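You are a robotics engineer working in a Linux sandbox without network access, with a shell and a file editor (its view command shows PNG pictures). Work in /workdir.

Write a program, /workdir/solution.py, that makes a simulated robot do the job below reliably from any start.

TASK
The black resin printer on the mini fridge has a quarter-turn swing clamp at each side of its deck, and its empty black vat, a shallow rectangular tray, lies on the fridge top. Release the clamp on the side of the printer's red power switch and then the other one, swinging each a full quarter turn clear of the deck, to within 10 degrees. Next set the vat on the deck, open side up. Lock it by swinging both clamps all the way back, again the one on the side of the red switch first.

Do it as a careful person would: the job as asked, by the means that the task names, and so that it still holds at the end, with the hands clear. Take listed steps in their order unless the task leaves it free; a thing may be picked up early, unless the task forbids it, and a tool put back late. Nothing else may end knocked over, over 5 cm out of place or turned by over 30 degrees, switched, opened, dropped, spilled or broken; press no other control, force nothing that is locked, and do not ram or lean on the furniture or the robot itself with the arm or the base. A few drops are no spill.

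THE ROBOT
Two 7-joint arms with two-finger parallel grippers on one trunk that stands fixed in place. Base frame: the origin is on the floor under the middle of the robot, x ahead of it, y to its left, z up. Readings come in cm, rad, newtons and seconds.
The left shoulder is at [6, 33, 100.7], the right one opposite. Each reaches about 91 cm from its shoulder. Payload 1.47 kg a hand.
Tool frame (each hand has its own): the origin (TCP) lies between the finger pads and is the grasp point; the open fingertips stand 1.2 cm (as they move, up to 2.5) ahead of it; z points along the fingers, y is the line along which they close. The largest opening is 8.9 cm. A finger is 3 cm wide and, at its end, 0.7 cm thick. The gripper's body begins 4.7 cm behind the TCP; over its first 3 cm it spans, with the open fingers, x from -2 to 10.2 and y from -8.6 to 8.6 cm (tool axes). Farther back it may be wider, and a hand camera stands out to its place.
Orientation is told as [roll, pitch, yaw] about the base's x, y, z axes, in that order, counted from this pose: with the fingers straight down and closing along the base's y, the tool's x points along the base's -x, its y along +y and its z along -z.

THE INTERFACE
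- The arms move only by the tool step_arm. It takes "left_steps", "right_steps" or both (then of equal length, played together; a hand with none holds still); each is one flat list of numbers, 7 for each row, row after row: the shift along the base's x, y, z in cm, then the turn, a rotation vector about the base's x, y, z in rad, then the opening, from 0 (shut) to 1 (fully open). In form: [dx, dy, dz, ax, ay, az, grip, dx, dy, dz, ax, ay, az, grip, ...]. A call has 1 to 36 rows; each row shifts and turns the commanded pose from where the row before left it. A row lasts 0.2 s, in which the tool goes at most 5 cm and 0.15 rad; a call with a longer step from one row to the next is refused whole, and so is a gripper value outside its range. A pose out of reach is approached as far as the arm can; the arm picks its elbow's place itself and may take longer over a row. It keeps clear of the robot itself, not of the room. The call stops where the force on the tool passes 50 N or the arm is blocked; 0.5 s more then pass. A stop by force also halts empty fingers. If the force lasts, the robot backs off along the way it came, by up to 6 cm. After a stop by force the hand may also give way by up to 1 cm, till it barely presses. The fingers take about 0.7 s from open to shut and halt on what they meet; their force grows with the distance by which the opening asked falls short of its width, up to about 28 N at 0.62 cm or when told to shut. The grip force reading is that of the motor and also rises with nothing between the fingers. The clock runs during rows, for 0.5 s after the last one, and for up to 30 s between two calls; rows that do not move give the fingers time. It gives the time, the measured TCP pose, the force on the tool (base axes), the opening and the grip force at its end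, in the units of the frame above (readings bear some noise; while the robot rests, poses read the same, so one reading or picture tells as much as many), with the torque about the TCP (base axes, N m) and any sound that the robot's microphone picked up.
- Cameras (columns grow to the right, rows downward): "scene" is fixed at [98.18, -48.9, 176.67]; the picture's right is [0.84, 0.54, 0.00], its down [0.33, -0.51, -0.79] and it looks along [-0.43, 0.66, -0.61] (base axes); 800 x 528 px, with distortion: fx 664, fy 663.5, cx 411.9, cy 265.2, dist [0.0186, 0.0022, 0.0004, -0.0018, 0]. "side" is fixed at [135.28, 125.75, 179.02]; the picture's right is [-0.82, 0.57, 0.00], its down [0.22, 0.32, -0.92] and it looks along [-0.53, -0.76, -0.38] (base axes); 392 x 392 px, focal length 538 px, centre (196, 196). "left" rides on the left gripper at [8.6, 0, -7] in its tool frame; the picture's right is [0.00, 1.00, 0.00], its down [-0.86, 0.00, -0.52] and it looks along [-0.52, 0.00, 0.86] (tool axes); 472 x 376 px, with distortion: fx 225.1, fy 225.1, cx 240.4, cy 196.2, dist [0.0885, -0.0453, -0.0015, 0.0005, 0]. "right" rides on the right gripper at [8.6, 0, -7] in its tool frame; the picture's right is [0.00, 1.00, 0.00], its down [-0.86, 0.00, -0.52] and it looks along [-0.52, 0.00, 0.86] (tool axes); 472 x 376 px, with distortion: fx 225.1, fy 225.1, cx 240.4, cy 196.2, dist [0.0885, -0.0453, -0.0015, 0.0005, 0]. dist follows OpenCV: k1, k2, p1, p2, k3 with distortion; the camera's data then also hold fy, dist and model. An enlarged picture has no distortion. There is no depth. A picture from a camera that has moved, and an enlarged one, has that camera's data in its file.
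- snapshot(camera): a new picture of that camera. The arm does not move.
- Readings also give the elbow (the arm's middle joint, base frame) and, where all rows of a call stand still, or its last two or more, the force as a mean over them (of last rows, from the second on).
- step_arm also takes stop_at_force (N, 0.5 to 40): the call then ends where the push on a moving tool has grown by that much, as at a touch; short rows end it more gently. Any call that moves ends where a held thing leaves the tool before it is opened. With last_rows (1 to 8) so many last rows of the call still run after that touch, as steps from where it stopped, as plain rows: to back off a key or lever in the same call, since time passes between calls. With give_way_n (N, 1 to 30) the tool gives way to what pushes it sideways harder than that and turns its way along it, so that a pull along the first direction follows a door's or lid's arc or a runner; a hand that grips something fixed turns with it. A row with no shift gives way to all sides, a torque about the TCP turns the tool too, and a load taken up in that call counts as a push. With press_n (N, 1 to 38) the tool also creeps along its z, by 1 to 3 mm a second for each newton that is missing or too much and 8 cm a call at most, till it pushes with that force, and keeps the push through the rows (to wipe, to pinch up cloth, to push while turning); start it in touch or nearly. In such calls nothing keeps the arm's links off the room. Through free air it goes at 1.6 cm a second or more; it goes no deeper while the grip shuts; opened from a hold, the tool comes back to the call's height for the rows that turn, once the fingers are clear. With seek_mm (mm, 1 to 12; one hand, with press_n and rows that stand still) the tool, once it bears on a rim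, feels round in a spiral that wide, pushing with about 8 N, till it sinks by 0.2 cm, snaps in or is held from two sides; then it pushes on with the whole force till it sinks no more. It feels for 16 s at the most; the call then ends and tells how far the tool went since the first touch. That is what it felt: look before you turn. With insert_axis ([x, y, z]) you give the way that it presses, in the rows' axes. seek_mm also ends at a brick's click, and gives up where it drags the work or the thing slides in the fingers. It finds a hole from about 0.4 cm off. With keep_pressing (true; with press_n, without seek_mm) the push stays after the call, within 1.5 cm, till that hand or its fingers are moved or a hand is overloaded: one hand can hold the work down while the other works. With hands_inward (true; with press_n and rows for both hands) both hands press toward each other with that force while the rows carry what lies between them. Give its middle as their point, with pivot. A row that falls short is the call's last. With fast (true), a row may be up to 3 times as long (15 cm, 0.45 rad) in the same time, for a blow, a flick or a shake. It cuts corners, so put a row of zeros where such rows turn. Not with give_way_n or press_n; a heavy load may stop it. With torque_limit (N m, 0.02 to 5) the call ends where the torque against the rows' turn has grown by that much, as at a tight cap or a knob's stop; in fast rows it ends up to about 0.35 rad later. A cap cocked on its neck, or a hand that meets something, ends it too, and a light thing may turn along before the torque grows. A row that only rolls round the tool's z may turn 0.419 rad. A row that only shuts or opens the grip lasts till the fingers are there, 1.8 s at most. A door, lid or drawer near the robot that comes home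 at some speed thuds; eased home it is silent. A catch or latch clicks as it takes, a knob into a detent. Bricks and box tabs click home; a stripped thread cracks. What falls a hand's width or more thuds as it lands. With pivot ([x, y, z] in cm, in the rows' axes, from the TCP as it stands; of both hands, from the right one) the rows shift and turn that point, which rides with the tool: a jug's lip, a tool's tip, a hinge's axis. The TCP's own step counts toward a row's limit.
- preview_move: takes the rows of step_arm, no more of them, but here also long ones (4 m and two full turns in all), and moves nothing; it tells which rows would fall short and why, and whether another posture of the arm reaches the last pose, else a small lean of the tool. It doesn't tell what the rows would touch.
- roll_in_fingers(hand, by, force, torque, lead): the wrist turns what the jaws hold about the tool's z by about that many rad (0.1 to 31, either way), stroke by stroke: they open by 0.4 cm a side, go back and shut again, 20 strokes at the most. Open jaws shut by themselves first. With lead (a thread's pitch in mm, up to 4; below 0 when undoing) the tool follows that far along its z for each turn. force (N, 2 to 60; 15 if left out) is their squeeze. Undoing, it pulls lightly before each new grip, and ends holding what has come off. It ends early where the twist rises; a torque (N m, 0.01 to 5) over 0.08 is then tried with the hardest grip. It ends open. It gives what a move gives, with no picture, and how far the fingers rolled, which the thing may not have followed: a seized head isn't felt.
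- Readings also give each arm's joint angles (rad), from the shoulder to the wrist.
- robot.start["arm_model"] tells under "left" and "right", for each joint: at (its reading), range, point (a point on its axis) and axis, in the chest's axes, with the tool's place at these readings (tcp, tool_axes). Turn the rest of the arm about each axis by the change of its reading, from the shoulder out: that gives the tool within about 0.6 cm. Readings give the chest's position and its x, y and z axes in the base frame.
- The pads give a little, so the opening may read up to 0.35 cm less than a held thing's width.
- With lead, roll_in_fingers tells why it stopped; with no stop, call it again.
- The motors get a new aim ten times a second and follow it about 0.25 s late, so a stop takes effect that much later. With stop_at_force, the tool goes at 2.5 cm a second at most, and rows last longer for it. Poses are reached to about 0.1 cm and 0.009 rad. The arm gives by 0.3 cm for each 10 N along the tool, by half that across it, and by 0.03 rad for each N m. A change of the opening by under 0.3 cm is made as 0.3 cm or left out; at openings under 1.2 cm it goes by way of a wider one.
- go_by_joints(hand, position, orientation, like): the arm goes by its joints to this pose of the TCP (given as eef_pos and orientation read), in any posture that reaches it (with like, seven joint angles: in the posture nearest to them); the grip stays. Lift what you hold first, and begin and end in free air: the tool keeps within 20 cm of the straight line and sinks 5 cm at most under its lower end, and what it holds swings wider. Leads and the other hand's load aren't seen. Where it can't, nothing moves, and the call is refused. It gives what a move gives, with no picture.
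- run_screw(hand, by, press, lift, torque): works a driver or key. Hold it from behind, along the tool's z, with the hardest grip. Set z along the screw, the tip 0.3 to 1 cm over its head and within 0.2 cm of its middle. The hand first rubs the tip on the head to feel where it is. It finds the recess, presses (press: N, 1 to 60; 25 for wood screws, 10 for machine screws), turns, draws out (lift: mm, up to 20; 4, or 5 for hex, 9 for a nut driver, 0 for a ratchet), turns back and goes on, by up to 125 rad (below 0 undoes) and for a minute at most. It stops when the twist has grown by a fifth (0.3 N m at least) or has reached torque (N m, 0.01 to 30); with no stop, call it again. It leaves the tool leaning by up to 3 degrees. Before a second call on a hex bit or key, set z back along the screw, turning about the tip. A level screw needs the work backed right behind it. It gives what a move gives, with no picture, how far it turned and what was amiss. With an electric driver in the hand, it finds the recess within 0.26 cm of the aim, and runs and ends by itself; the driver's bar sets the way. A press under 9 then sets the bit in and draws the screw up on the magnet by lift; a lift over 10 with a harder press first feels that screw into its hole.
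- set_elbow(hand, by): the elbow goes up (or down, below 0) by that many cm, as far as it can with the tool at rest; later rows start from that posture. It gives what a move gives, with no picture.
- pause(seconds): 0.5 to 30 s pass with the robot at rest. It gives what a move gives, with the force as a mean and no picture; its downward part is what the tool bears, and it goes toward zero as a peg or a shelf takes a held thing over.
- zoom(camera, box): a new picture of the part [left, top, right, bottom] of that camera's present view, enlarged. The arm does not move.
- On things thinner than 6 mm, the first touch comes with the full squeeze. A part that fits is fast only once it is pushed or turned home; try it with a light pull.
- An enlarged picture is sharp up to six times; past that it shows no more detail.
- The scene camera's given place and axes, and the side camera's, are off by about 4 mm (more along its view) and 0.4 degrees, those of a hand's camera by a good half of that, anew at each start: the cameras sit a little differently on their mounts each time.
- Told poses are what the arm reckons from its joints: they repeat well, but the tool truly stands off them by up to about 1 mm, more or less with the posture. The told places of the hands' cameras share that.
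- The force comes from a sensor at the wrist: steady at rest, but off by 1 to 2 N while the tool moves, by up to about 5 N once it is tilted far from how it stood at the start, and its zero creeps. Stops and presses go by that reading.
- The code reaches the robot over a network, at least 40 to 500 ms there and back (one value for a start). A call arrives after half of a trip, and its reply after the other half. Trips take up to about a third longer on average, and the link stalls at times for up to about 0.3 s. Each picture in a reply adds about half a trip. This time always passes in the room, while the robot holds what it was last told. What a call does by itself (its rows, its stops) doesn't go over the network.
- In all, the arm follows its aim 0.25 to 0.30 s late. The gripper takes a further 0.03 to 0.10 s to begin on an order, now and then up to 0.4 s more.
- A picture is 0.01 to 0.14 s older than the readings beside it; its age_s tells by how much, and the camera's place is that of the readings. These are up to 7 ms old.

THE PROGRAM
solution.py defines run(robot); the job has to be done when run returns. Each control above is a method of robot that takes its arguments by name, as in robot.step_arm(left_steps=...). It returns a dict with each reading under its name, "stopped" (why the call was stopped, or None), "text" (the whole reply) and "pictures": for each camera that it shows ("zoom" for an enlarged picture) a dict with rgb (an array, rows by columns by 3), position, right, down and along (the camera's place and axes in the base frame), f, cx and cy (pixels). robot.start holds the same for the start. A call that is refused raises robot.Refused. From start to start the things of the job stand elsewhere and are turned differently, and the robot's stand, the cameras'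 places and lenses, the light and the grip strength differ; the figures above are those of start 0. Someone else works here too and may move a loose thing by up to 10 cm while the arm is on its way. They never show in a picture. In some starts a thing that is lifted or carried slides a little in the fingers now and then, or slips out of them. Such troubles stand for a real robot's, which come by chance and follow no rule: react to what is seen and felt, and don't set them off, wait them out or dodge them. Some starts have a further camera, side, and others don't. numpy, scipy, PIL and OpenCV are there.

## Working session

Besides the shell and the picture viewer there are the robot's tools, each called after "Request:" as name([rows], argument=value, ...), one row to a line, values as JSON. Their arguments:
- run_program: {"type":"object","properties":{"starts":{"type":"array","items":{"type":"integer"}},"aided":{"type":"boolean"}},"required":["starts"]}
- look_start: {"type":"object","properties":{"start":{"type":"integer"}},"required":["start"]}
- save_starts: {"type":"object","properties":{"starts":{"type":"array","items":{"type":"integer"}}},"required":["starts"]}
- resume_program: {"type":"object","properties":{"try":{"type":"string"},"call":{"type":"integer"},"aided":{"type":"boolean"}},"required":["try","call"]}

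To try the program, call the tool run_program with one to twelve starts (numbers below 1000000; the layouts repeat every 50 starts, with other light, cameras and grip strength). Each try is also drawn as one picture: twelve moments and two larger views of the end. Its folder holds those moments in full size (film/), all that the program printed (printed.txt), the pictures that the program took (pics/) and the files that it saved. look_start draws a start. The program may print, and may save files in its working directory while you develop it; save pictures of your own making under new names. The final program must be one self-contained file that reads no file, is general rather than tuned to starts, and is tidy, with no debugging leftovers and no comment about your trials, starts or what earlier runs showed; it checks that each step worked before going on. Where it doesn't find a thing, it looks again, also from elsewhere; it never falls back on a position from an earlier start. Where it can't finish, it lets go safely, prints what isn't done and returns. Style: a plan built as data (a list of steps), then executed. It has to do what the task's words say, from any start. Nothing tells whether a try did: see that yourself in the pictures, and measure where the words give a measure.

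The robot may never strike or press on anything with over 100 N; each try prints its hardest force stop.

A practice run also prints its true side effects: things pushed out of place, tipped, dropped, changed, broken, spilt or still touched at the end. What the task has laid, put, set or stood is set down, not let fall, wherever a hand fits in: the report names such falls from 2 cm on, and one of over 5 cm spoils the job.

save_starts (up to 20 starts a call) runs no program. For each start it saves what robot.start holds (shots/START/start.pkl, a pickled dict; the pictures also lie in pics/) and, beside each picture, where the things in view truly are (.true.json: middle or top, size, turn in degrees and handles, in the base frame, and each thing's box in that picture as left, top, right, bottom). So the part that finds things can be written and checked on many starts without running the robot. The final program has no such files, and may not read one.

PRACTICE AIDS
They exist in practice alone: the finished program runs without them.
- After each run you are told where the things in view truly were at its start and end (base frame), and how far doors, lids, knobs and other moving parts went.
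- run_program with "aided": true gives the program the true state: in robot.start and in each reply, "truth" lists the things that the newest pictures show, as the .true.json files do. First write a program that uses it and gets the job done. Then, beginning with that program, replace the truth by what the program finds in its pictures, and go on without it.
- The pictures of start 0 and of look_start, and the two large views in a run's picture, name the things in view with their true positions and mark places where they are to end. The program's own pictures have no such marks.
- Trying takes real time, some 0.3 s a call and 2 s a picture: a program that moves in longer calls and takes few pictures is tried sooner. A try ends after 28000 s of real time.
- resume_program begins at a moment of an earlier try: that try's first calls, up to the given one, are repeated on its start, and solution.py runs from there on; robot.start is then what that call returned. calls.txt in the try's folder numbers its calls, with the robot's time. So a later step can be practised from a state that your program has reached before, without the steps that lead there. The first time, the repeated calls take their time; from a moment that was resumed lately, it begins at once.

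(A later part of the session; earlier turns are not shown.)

View /workdir/dev/a.png

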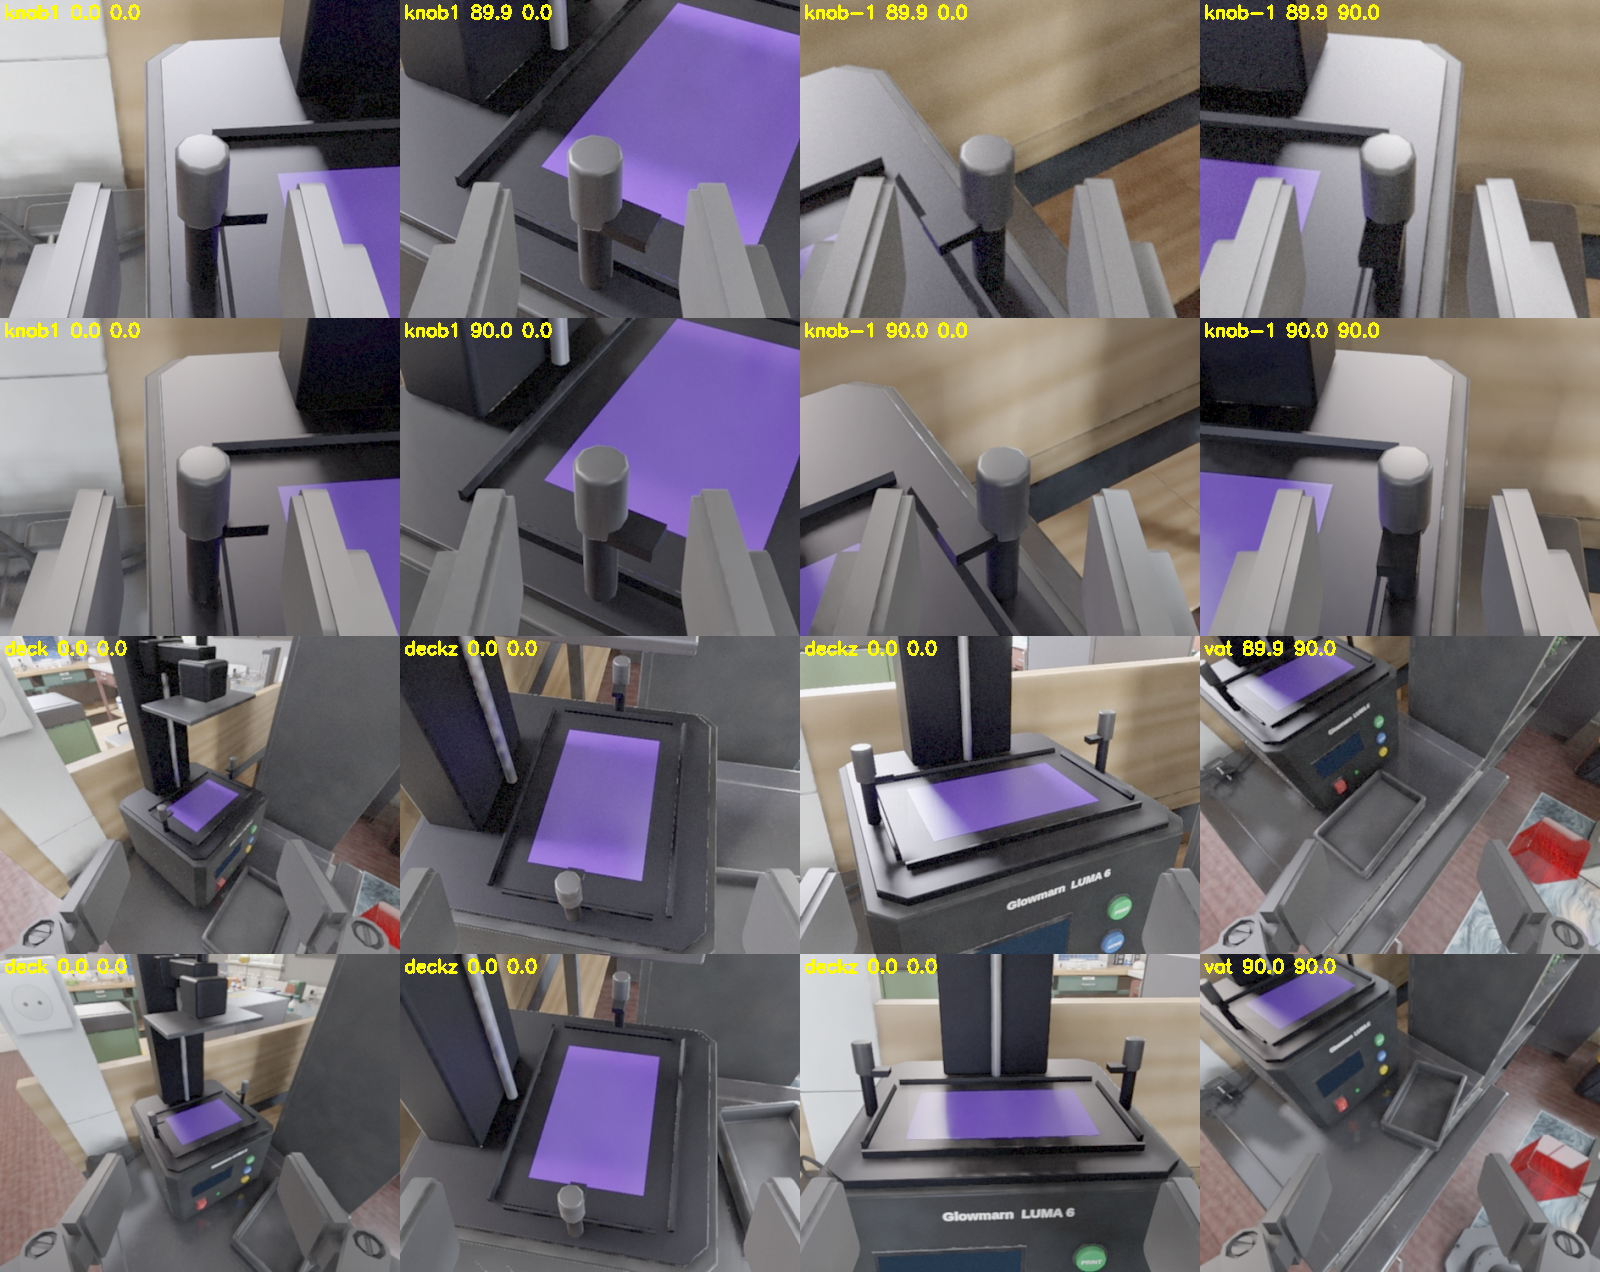

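View /workdir/dev/b.png

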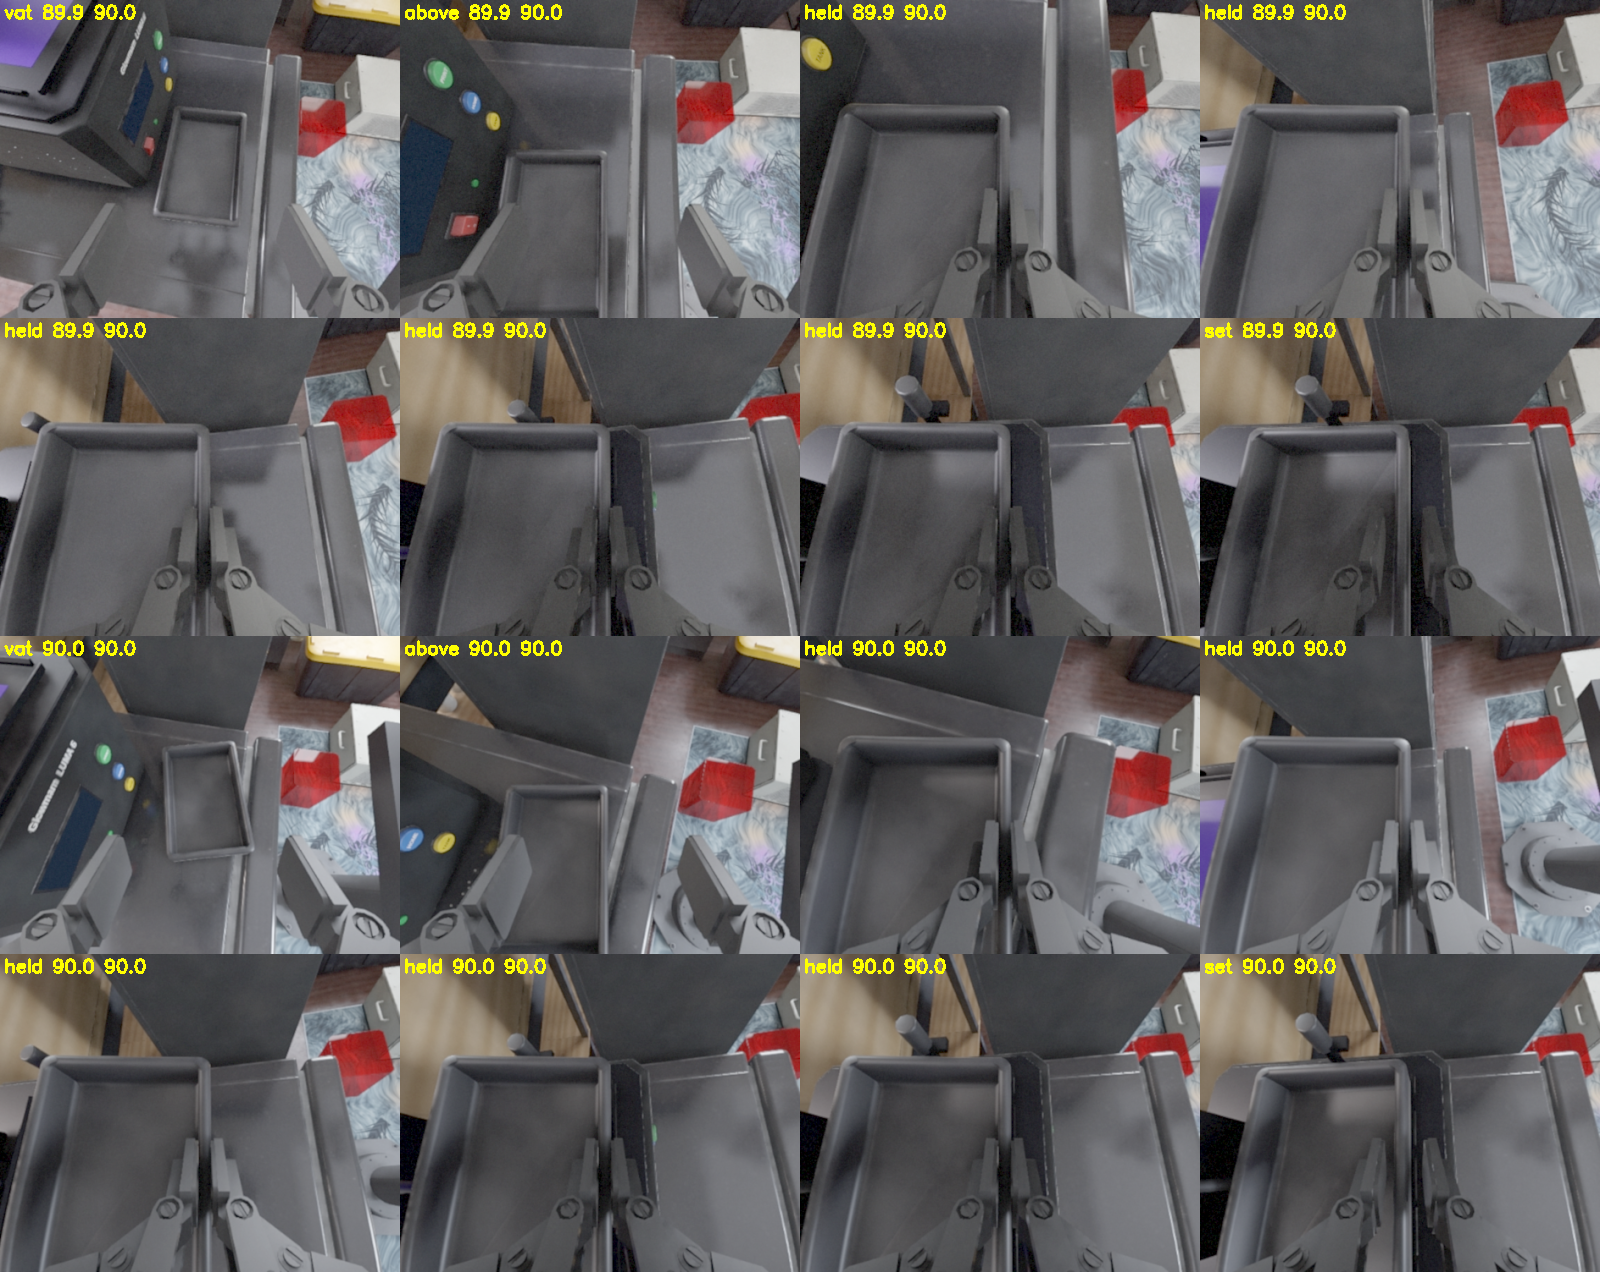

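```bash
cd /workdir && ls . src dev runs && cat src/a_head.py src/b_motion.py src/c_view.py
```

```text
.:
dev
pics
runs
shots
solution.py
src
start0

dev:
a.png
b.png
base.py
clear.py
dbg.py
e1.py
e2.py
e3.py
e4.py
fake.py
fitctl.py
hopan.py
hopdbg.py
job1.py
kin.py
lg.py
lib.py
m_left_0.png
m_left_12.png
m_right_0.png
m_right_12.png
m_scene_0.png
m_scene_12.png
meas1.py
mont.py
plan1.py
plan2.py
plan3.py
plan4.py
plantest.py
r1.txt
r2.txt
route.py
show.py
tab.py
tab2.py
x1.py
x2.py
x3.py
x4.py

runs:
003_start7
004_start2
005_start2
006_start2
007_start2
008_start3
009_start28
009_start7
010_start28
011_start28
012_start28
012_start7
013_start7
014_start7
015_start7
016_start7
017_start7
018_start7

src:
a_head.py
b_motion.py
c_view.py
"""Release the resin printer's two swing clamps, set the vat on the deck and lock the clamps again.

Lengths are in cm, angles in degrees (joint angles in rad), and poses are 4 x 4 matrices.
Printer frame: origin in the middle of the deck's screen, x toward the column, y to the left, z up.
Vat frame: origin in the middle of its underside, y along its length, z up.
"""
import cv2
import numpy as np
from scipy.ndimage import gaussian_filter, map_coordinates
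from scipy.optimize import least_squares
from scipy.sparse.csgraph import dijkstra
from scipy.spatial.transform import Rotation

# The printer and the vat.
SCREEN = (4.0, 6.45)             # half sizes
CLAMP_OFFSET = 9.6               # from the middle of the deck to a clamp's pivot
KNOB_WIDTH = 1.35
VAT = (5.7, 8.6, 3.0)            # half width, half length, height
VAT_WALL = 0.8
FRIDGE_TOP = -16.6               # the level of the printer's feet
LEFT, RIGHT = 1, -1
LOCKED, RELEASED = 0.0, 90.0

# Boxes that the arms keep out of, as lowest and highest corners in the printer frame.
SOLID = np.array([
    [[-9.8, -11.5, -17], [13, 11.5, 0.2]],           # the printer's body
    [[-31, -23, -110], [20, 26, FRIDGE_TOP]],        # the fridge
    [[-25.2, -130, -110], [2, -23.3, 32.6]],         # the shelf beside it
    [[15, -130, -110], [60, 130, 35]],               # what stands behind it
])
SUPERSTRUCTURE = np.array([[[-5.7, -10.4, 0], [13, 10.4, 6]], [[-4.2, -6.8, 0], [13, 6.8, 27]]])
FRIDGE_LOAD = np.array([[[-31, -23, -17], [0, 26, -13]]])

# The robot's trunk and the space that its arms stay in, in the base frame.
TRUNK = np.array([[[-4, -4, 0], [4, 4, 200]], [[-16, -46, 0], [16, 46, 74]]])
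WORKSPACE = np.array([[-25, -78, 76], [110, 78, 185]])

# The hand as balls (x, y, z, radius) in the tool frame; the last two are its wrist.
HAND_BALLS = np.array([
    [0, 4.5, -0.5, 2.5], [0, -4.5, -0.5, 2.5], [0, 0, 0, 2.5], [0, 5.5, -5, 3], [0, -5.5, -5, 3],
    [0, 2.3, -8.5, 3.8], [0, -2.3, -8.5, 3.8], [0, 2, -13.5, 4.4], [0, -2, -13.5, 4.4],
    [-3.3, 0, -10.2, 3.3], [9.3, 0, -8.5, 2.6], [5, 0, -12, 3.3], [0, 0, -19, 4.2], [0, 0, -24.7, 4.6]])
JOINT_WINDOW = np.array([[-2.9, 2.9], [-1.85, 1.9], [-2.9, 2.9], [0.68, 2.9], [-2.9, 2.9], [-1.35, 2.35],
                         [-2.9, 2.9]])
FULL_OPENING = 8.9
FINGERS_DOWN = np.diag([-1.0, 1, -1, 1])


class Unfinished(Exception):
    """A step of the job could not be done."""


# ---------------------------------------------------------------- poses

def shift(x=0.0, y=0.0, z=0.0):
    pose = np.eye(4)
    pose[:3, 3] = x, y, z
    return pose


def turn(axes, angles):
    pose = np.eye(4)
    pose[:3, :3] = Rotation.from_euler(axes, angles, degrees=True).as_matrix()
    return pose


def nudge(change):
    """The pose for a shift (cm) and a rotation vector (rad)."""
    pose = shift(*change[:3])
    pose[:3, :3] = Rotation.from_rotvec(change[3:6]).as_matrix()
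    return pose


def place(pose, points):
    return np.asarray(points, float) @ pose[:3, :3].T + pose[:3, 3]


def invert(pose):
    return np.linalg.inv(pose)


def heading(pose):
    return np.degrees(np.arctan2(pose[1, 0], pose[0, 0]))


def tilt(pose):
    return np.degrees(np.arccos(np.clip(pose[2, 2], -1, 1)))


def step_between(a, b):
    """The shift and the rotation vector, in base axes, that lead from pose a to pose b."""
    return np.r_[b[:3, 3] - a[:3, 3], Rotation.from_matrix(b[:3, :3] @ a[:3, :3].T).as_rotvec()]


def subdivide(poses, stride, swing):
    """The straight way through the poses, in steps of at most stride cm and swing rad."""
    way = [poses[0]]
    for a, b in zip(poses, poses[1:]):
        step = step_between(a, b)
        count = int(np.ceil(max(np.linalg.norm(step[:3]) / stride, np.linalg.norm(step[3:]) / swing, 1)))
        for part in np.arange(1, count + 1) / count:
            pose = nudge(step * part) @ a
            pose[:3, 3] = a[:3, 3] + step[:3] * part
            way.append(pose)
    return way


def pointing(lean, azimuth):
    """The tool with its camera on top and its fingers leaning from straight down toward the azimuth."""
    return turn("z", azimuth) @ turn("y", -lean) @ turn("z", 180) @ FINGERS_DOWN


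# ---------------------------------------------------------------- arms

def box_gaps(points, boxes):
    """Each point's distance from the nearest box; below zero inside one."""
    out = np.maximum(boxes[:, 0] - points[..., None, :], points[..., None, :] - boxes[:, 1])
    return (np.linalg.norm(np.maximum(out, 0), axis=-1) + np.minimum(out.max(-1), 0)).min(-1)


def ball_gaps(centres, radii, other_centres, other_radii):
    apart = np.linalg.norm(centres[:, :, None] - other_centres[:, None], axis=-1)
    return (apart - radii[:, None] - other_radii).min((1, 2))


class Chain:
    """The kinematics of one arm, for many postures at once."""

    def __init__(self, start, name):
        model = start["arm_model"][name]
        chest = shift(*start["chest position"])
        chest[:3, :3] = np.transpose(start["chest axes"])
        self.zero = np.array(model["at"])
        self.points = place(chest, model["point"])
        self.axes = np.array(model["axis"]) @ chest[:3, :3].T
        self.axes /= np.linalg.norm(self.axes, axis=1, keepdims=True)
        self.cross = np.cross(np.eye(3), self.axes[:, None])
        tool = shift(*model["tcp"])
        tool[:3, :3] = Rotation.from_matrix(np.transpose(model["tool_axes"])).as_matrix()
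        self.tool = chest @ tool

    def forward(self, postures):
        """The tool poses, and a point on each joint's axis and that axis."""
        link = np.tile(np.eye(4), (len(postures), 1, 1))
        points, axes = np.empty((2, len(postures), 7, 3))
        for joint, angle in enumerate((postures - self.zero).T[:, :, None, None]):
            axes[:, joint] = link[:, :3, :3] @ self.axes[joint]
            points[:, joint] = link[:, :3, :3] @ self.points[joint] + link[:, :3, 3]
            cross = self.cross[joint]
            link[:, :3, :3] = link[:, :3, :3] @ (np.eye(3) + np.sin(angle) * cross
                                                 + (1 - np.cos(angle)) * (cross @ cross))
            link[:, :3, 3] = points[:, joint] - link[:, :3, :3] @ self.points[joint]
        return link @ self.tool, points, axes

    def effects(self, postures):
        """The tool poses, and what each joint does to the tool; 30 cm weigh as much as one rad."""
        tools, points, axes = self.forward(postures)
        return tools, np.concatenate([np.cross(axes, tools[:, None, :3, 3] - points) / 30, axes], axis=2)

    def agility(self, postures):
        """Goes to zero where the arm is stretched out or otherwise singular."""
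        return np.linalg.svd(self.effects(postures)[1], compute_uv=False)[:, -1]

    def approach(self, postures, pose, damping):
        """One least-motion step toward the pose, and how far off the postures were."""
        tools, effect = self.effects(postures)
        twist = Rotation.from_matrix(pose[:3, :3] @ tools[:, :3, :3].transpose(0, 2, 1)).as_rotvec()
        error = np.c_[(pose[:3, 3] - tools[:, :3, 3]) / 30, twist]
        gram = effect.transpose(0, 2, 1) @ effect + damping * np.eye(6)
        step = (effect @ np.linalg.solve(gram, error[..., None]))[..., 0]
        step /= np.maximum(1, np.abs(step).max(1, keepdims=True) / 0.4)
        return postures + step, np.abs(error).max(1)

    def solutions(self, pose, seeds):
        postures = seeds
        for _ in range(40):
            postures, miss = self.approach(np.clip(postures, *JOINT_WINDOW.T), pose, 1e-3)
        return postures[miss < 1e-3]

    def balls(self, postures):
        """Centres and radii of balls that cover the arm and, last, the hand."""
        tools, points, axes = self.forward(postures)
        shoulder, elbow, wrist = points[:, 1], points[:, 3], points[:, 4]
        crook = wrist + axes[:, 4] * ((elbow - wrist) * axes[:, 4]).sum(1, keepdims=True)
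        links = [(shoulder - [0, 0, 22], shoulder, 3, 6.5), (shoulder, elbow, 5, 6.5),
                 (elbow - 6 * axes[:, 3], elbow + 6 * axes[:, 3], 2, 5.5), (crook, wrist, 8, 5.5),
                 (wrist - 5 * axes[:, 5], wrist + 5 * axes[:, 5], 2, 4.5)]
        centres = [np.linspace(a, b, count, axis=1) for a, b, count, _ in links]
        centres.append(HAND_BALLS[:, :3] @ tools[:, :3, :3].transpose(0, 2, 1) + tools[:, None, :3, 3])
        radii = [np.full(count, radius) for _, _, count, radius in links] + [HAND_BALLS[:, 3]]
        return np.concatenate(centres, axis=1), np.concatenate(radii)


class Planner:
    """Finds postures and ways for one arm that keep it off the room, the printer and the robot."""

    MARGIN = 2.5

    def __init__(self, chain, printer, other_arm, chance):
        self.chain, self.to_printer, self.other_arm, self.chance = chain, invert(printer), other_arm, chance

    def room(self, postures, at_work):
        """The least gap for each posture. A hand at work may come close to the printer and the vat."""
        centres, radii = self.chain.balls(postures)
        hand = len(radii) - len(HAND_BALLS)
        local = place(self.to_printer, centres)
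        solid = box_gaps(local, SOLID) - radii
        loose = box_gaps(local, np.r_[SUPERSTRUCTURE, FRIDGE_LOAD]) - radii
        if at_work:
            solid[:, hand:-2] += self.MARGIN
            loose[:, hand:-2] = np.inf
        trunk = box_gaps(centres[:, 3:], TRUNK) - radii[3:]
        bounds = np.minimum(centres - WORKSPACE[0], WORKSPACE[1] - centres).min(2) - radii
        return np.min([solid.min(1), loose.min(1), trunk.min(1), bounds[:, 3:].min(1),
                       ball_gaps(centres, radii, *self.other_arm),
                       ball_gaps(centres[:, hand - 3:], radii[hand - 3:], centres[:, :7], radii[:7])], axis=0)

    @staticmethod
    def slack(postures):
        return np.minimum(postures - JOINT_WINDOW[:, 0], JOINT_WINDOW[:, 1] - postures).min(1)

    def rehearse(self, postures, poses):
        """What it costs to follow the poses from each posture, as the arm would; infinite where it fails."""
        least, ample, weights = np.array([[self.MARGIN, 0, 0.1], [8, 0.35, 0.22], [0.6, 10, 12]])
        alive = np.arange(len(postures))
        effort, reserve = np.zeros(len(alive)), np.tile(ample, (len(alive), 1))
        for pose in subdivide(poses, 3.0, 0.08):
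            if not len(alive):
                break
            before = postures
            for _ in range(3):
                postures, miss = self.chain.approach(postures, pose, 1e-4)
            jump = np.abs(postures - before).max(1)
            effort[alive] += 4 * jump ** 2
            reserve[alive] = np.minimum(reserve[alive], np.c_[self.room(postures, at_work=True),
                                                              self.slack(postures), self.chain.agility(postures)])
            fine = (miss < 3e-3) & (jump < 0.4) & (reserve[alive] > least).all(1)
            alive, postures = alive[fine], postures[fine]
        cost = np.full(len(effort), np.inf)
        cost[alive] = (effort + (ample - reserve) @ weights)[alive]
        return cost

    def best_posture(self, now, poses):
        """The posture at the first pose from which the rest is best followed, and its cost."""
        seeds = np.r_[[now], now + self.chance.normal(0, 0.8, (60, 7)),
                      self.chance.uniform(*JOINT_WINDOW.T, (240, 7))]
        postures = self.chain.solutions(poses[0], seeds)
        if len(postures):
            postures = postures[self.room(postures, at_work=False) > self.MARGIN]
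        if not len(postures):
            return None, np.inf
        cost = self.rehearse(postures, poses) + 0.35 * np.linalg.norm(postures - now, axis=1)
        return postures[cost.argmin()], cost.min()

    def way(self, now, goal, refused):
        """Postures that lead to the goal by straight moves of the joints, or None."""
        ends = np.array([now, goal])
        needed = self.room(ends, at_work=False) - 0.5

        def free(a, b):
            postures = np.linspace(a, b, int(np.abs(b - a).max() / 0.05) + 2)
            from_ends = np.linalg.norm(postures[:, None] - ends, axis=2)
            if any(np.linalg.norm(postures - bad, axis=1).min() < 0.3 for bad in refused):
                return False
            return (self.room(postures, at_work=False) > np.minimum((needed + 3 * from_ends).min(1), 6)).all()

        for spread in (0.4, 0.8, 1.5):
            parts = self.chance.choice([0, 0.25, 0.5, 0.75, 1], (300, 1))
            nodes = np.clip(now + parts * (goal - now) + self.chance.normal(0, spread, (300, 7)), *JOINT_WINDOW.T)
            nodes = np.r_[ends, nodes[self.room(nodes, at_work=False) > 8][:120]]
            lengths = np.linalg.norm(nodes[:, None] - nodes, axis=2) + 0.2
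            checked = set()
            for _ in range(400):
                distances, previous = dijkstra(lengths, indices=1, return_predecessors=True)
                if np.isinf(distances[0]):
                    break
                route = [0]
                while route[-1] != 1:
                    route.append(previous[route[-1]])
                for a, b in zip(route, route[1:]):
                    if (a, b) not in checked and not free(nodes[a], nodes[b]):
                        lengths[a, b] = lengths[b, a] = np.inf
                        break
                    checked.add((a, b))
                else:
                    return nodes[route]
        return None


class Link:
    """The robot together with its newest readings."""

    def __init__(self, robot):
        self.robot, self.readings = robot, dict(robot.start)

    def call(self, control, **arguments):
        reply = getattr(self.robot, control)(**arguments)
        self.readings.update(reply)
        return reply


class Hand:
    """One arm with its gripper; it remembers the pose that it was last told."""

    def __init__(self, link, name):
        self.link, self.name = link, name
        self.chain = Chain(link.readings, name)
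        self.home = self.posture
        self.aim = self.pose
        self.opening = min(self.width, FULL_OPENING)
        self.mount = invert(self.pose) @ View(link.readings["pictures"][name]).pose
        self.camera_error = np.zeros(6)

    def read(self, what):
        return np.array(self.link.readings[f"{self.name}_{what}"])

    @property
    def posture(self):
        return self.read("joint angles")

    @property
    def width(self):
        return float(self.read("gripper_width"))

    @property
    def pose(self):
        return shift(*self.read("eef_pos")) @ turn("xyz", np.degrees(self.read("orientation"))) @ FINGERS_DOWN

    def rows(self, poses, stride):
        way = subdivide([self.aim] + list(poses), stride, 0.1)
        return [np.r_[step_between(a, b), self.opening / FULL_OPENING] for a, b in zip(way, way[1:])]

    def move(self, poses, stride=3.0, settle=2, **options):
        """Go straight through the poses; tells whether the tool got there without a stop."""
        rows = self.rows(poses, stride) + self.rows([self.aim], stride) * settle
        for first in range(0, len(rows), 36):
            steps = {f"{self.name}_steps": np.ravel(rows[first:first + 36]).tolist()}
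            reply = self.link.call("step_arm", **steps, **options)
            if reply["stopped"] or "out of reach" in reply["text"]:
                self.aim = self.pose
                return False
        self.aim = poses[-1]
        return True

    def grip(self, opening):
        self.opening = opening
        self.move([self.aim])
        return self.width

    def hop(self, posture):
        pose = self.chain.forward(posture[None])[0][0]
        angles = Rotation.from_matrix((pose @ FINGERS_DOWN)[:3, :3]).as_euler("xyz")
        reply = self.link.call("go_by_joints", hand=self.name, position=pose[:3, 3].tolist(),
                               orientation=angles.tolist(), like=posture.tolist())
        self.aim = self.pose if reply["stopped"] else pose
        return not reply["stopped"] and np.abs(self.posture - posture).max() < 0.6

    def travel(self, goal, planner):
        """Go to the posture in short hops of the joints."""
        refused = []
        for _ in range(6):
            way = planner.way(self.posture, goal, refused)
            if way is None:
                return False
            hops = [hop for a, b in zip(way, way[1:])
                    for hop in np.linspace(a, b, int(np.abs(b - a).max() / 0.5) + 2)[1:]]
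            for hop in hops:
                try:
                    if not self.hop(hop):
                        break
                except self.link.robot.Refused:
                    refused.append(hop)
                    break
            else:
                return True
        return False

    def looking(self, target, distance, pitch, azimuth):
        """The tool pose from which the hand's camera looks at the target."""
        camera = shift(*target) @ turn("z", azimuth) @ turn("y", 90 + pitch) @ turn("z", -90) @ shift(z=-distance)
        return camera @ invert(self.mount)

    def picture(self, box=None):
        if box is None:
            picture = self.link.call("snapshot", camera=self.name)["pictures"][self.name]
        else:
            picture = self.link.call("zoom", camera=self.name, box=[int(side) for side in box])["pictures"]["zoom"]
        return View(picture, self.camera_error)


# ---------------------------------------------------------------- pictures

class View:
    """A picture with its camera; error is how the camera sits off its told pose."""

    def __init__(self, picture, error=np.zeros(6)):
        self.rgb = np.asarray(picture["rgb"], np.float32)
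        self.told = shift(*picture["position"])
        axes = np.transpose([picture["right"], picture["down"], picture["along"]])
        self.told[:3, :3] = Rotation.from_matrix(axes).as_matrix()
        self.pose = self.told @ nudge(error)
        self.focal = np.array([picture["f"], picture.get("fy", picture["f"])])
        self.centre = np.array([picture["cx"], picture["cy"]])
        self.lens = np.array(picture.get("dist", np.zeros(5)), float)
        self.size = np.array(self.rgb.shape[1::-1])

    def project(self, points, pose=None):
        local = place(invert(self.pose if pose is None else pose), points)
        x, y = np.moveaxis(local[..., :2] / np.maximum(local[..., 2:], 1e-3), -1, 0)
        k1, k2, p1, p2, k3 = self.lens
        r = np.minimum(x * x + y * y, 2.2)
        scale = 1 + r * (k1 + r * (k2 + r * k3))
        bent = [x * scale + 2 * p1 * x * y + p2 * (r + 2 * x * x), y * scale + 2 * p2 * x * y + p1 * (r + 2 * y * y)]
        return np.stack(bent, -1) * self.focal + self.centre
```

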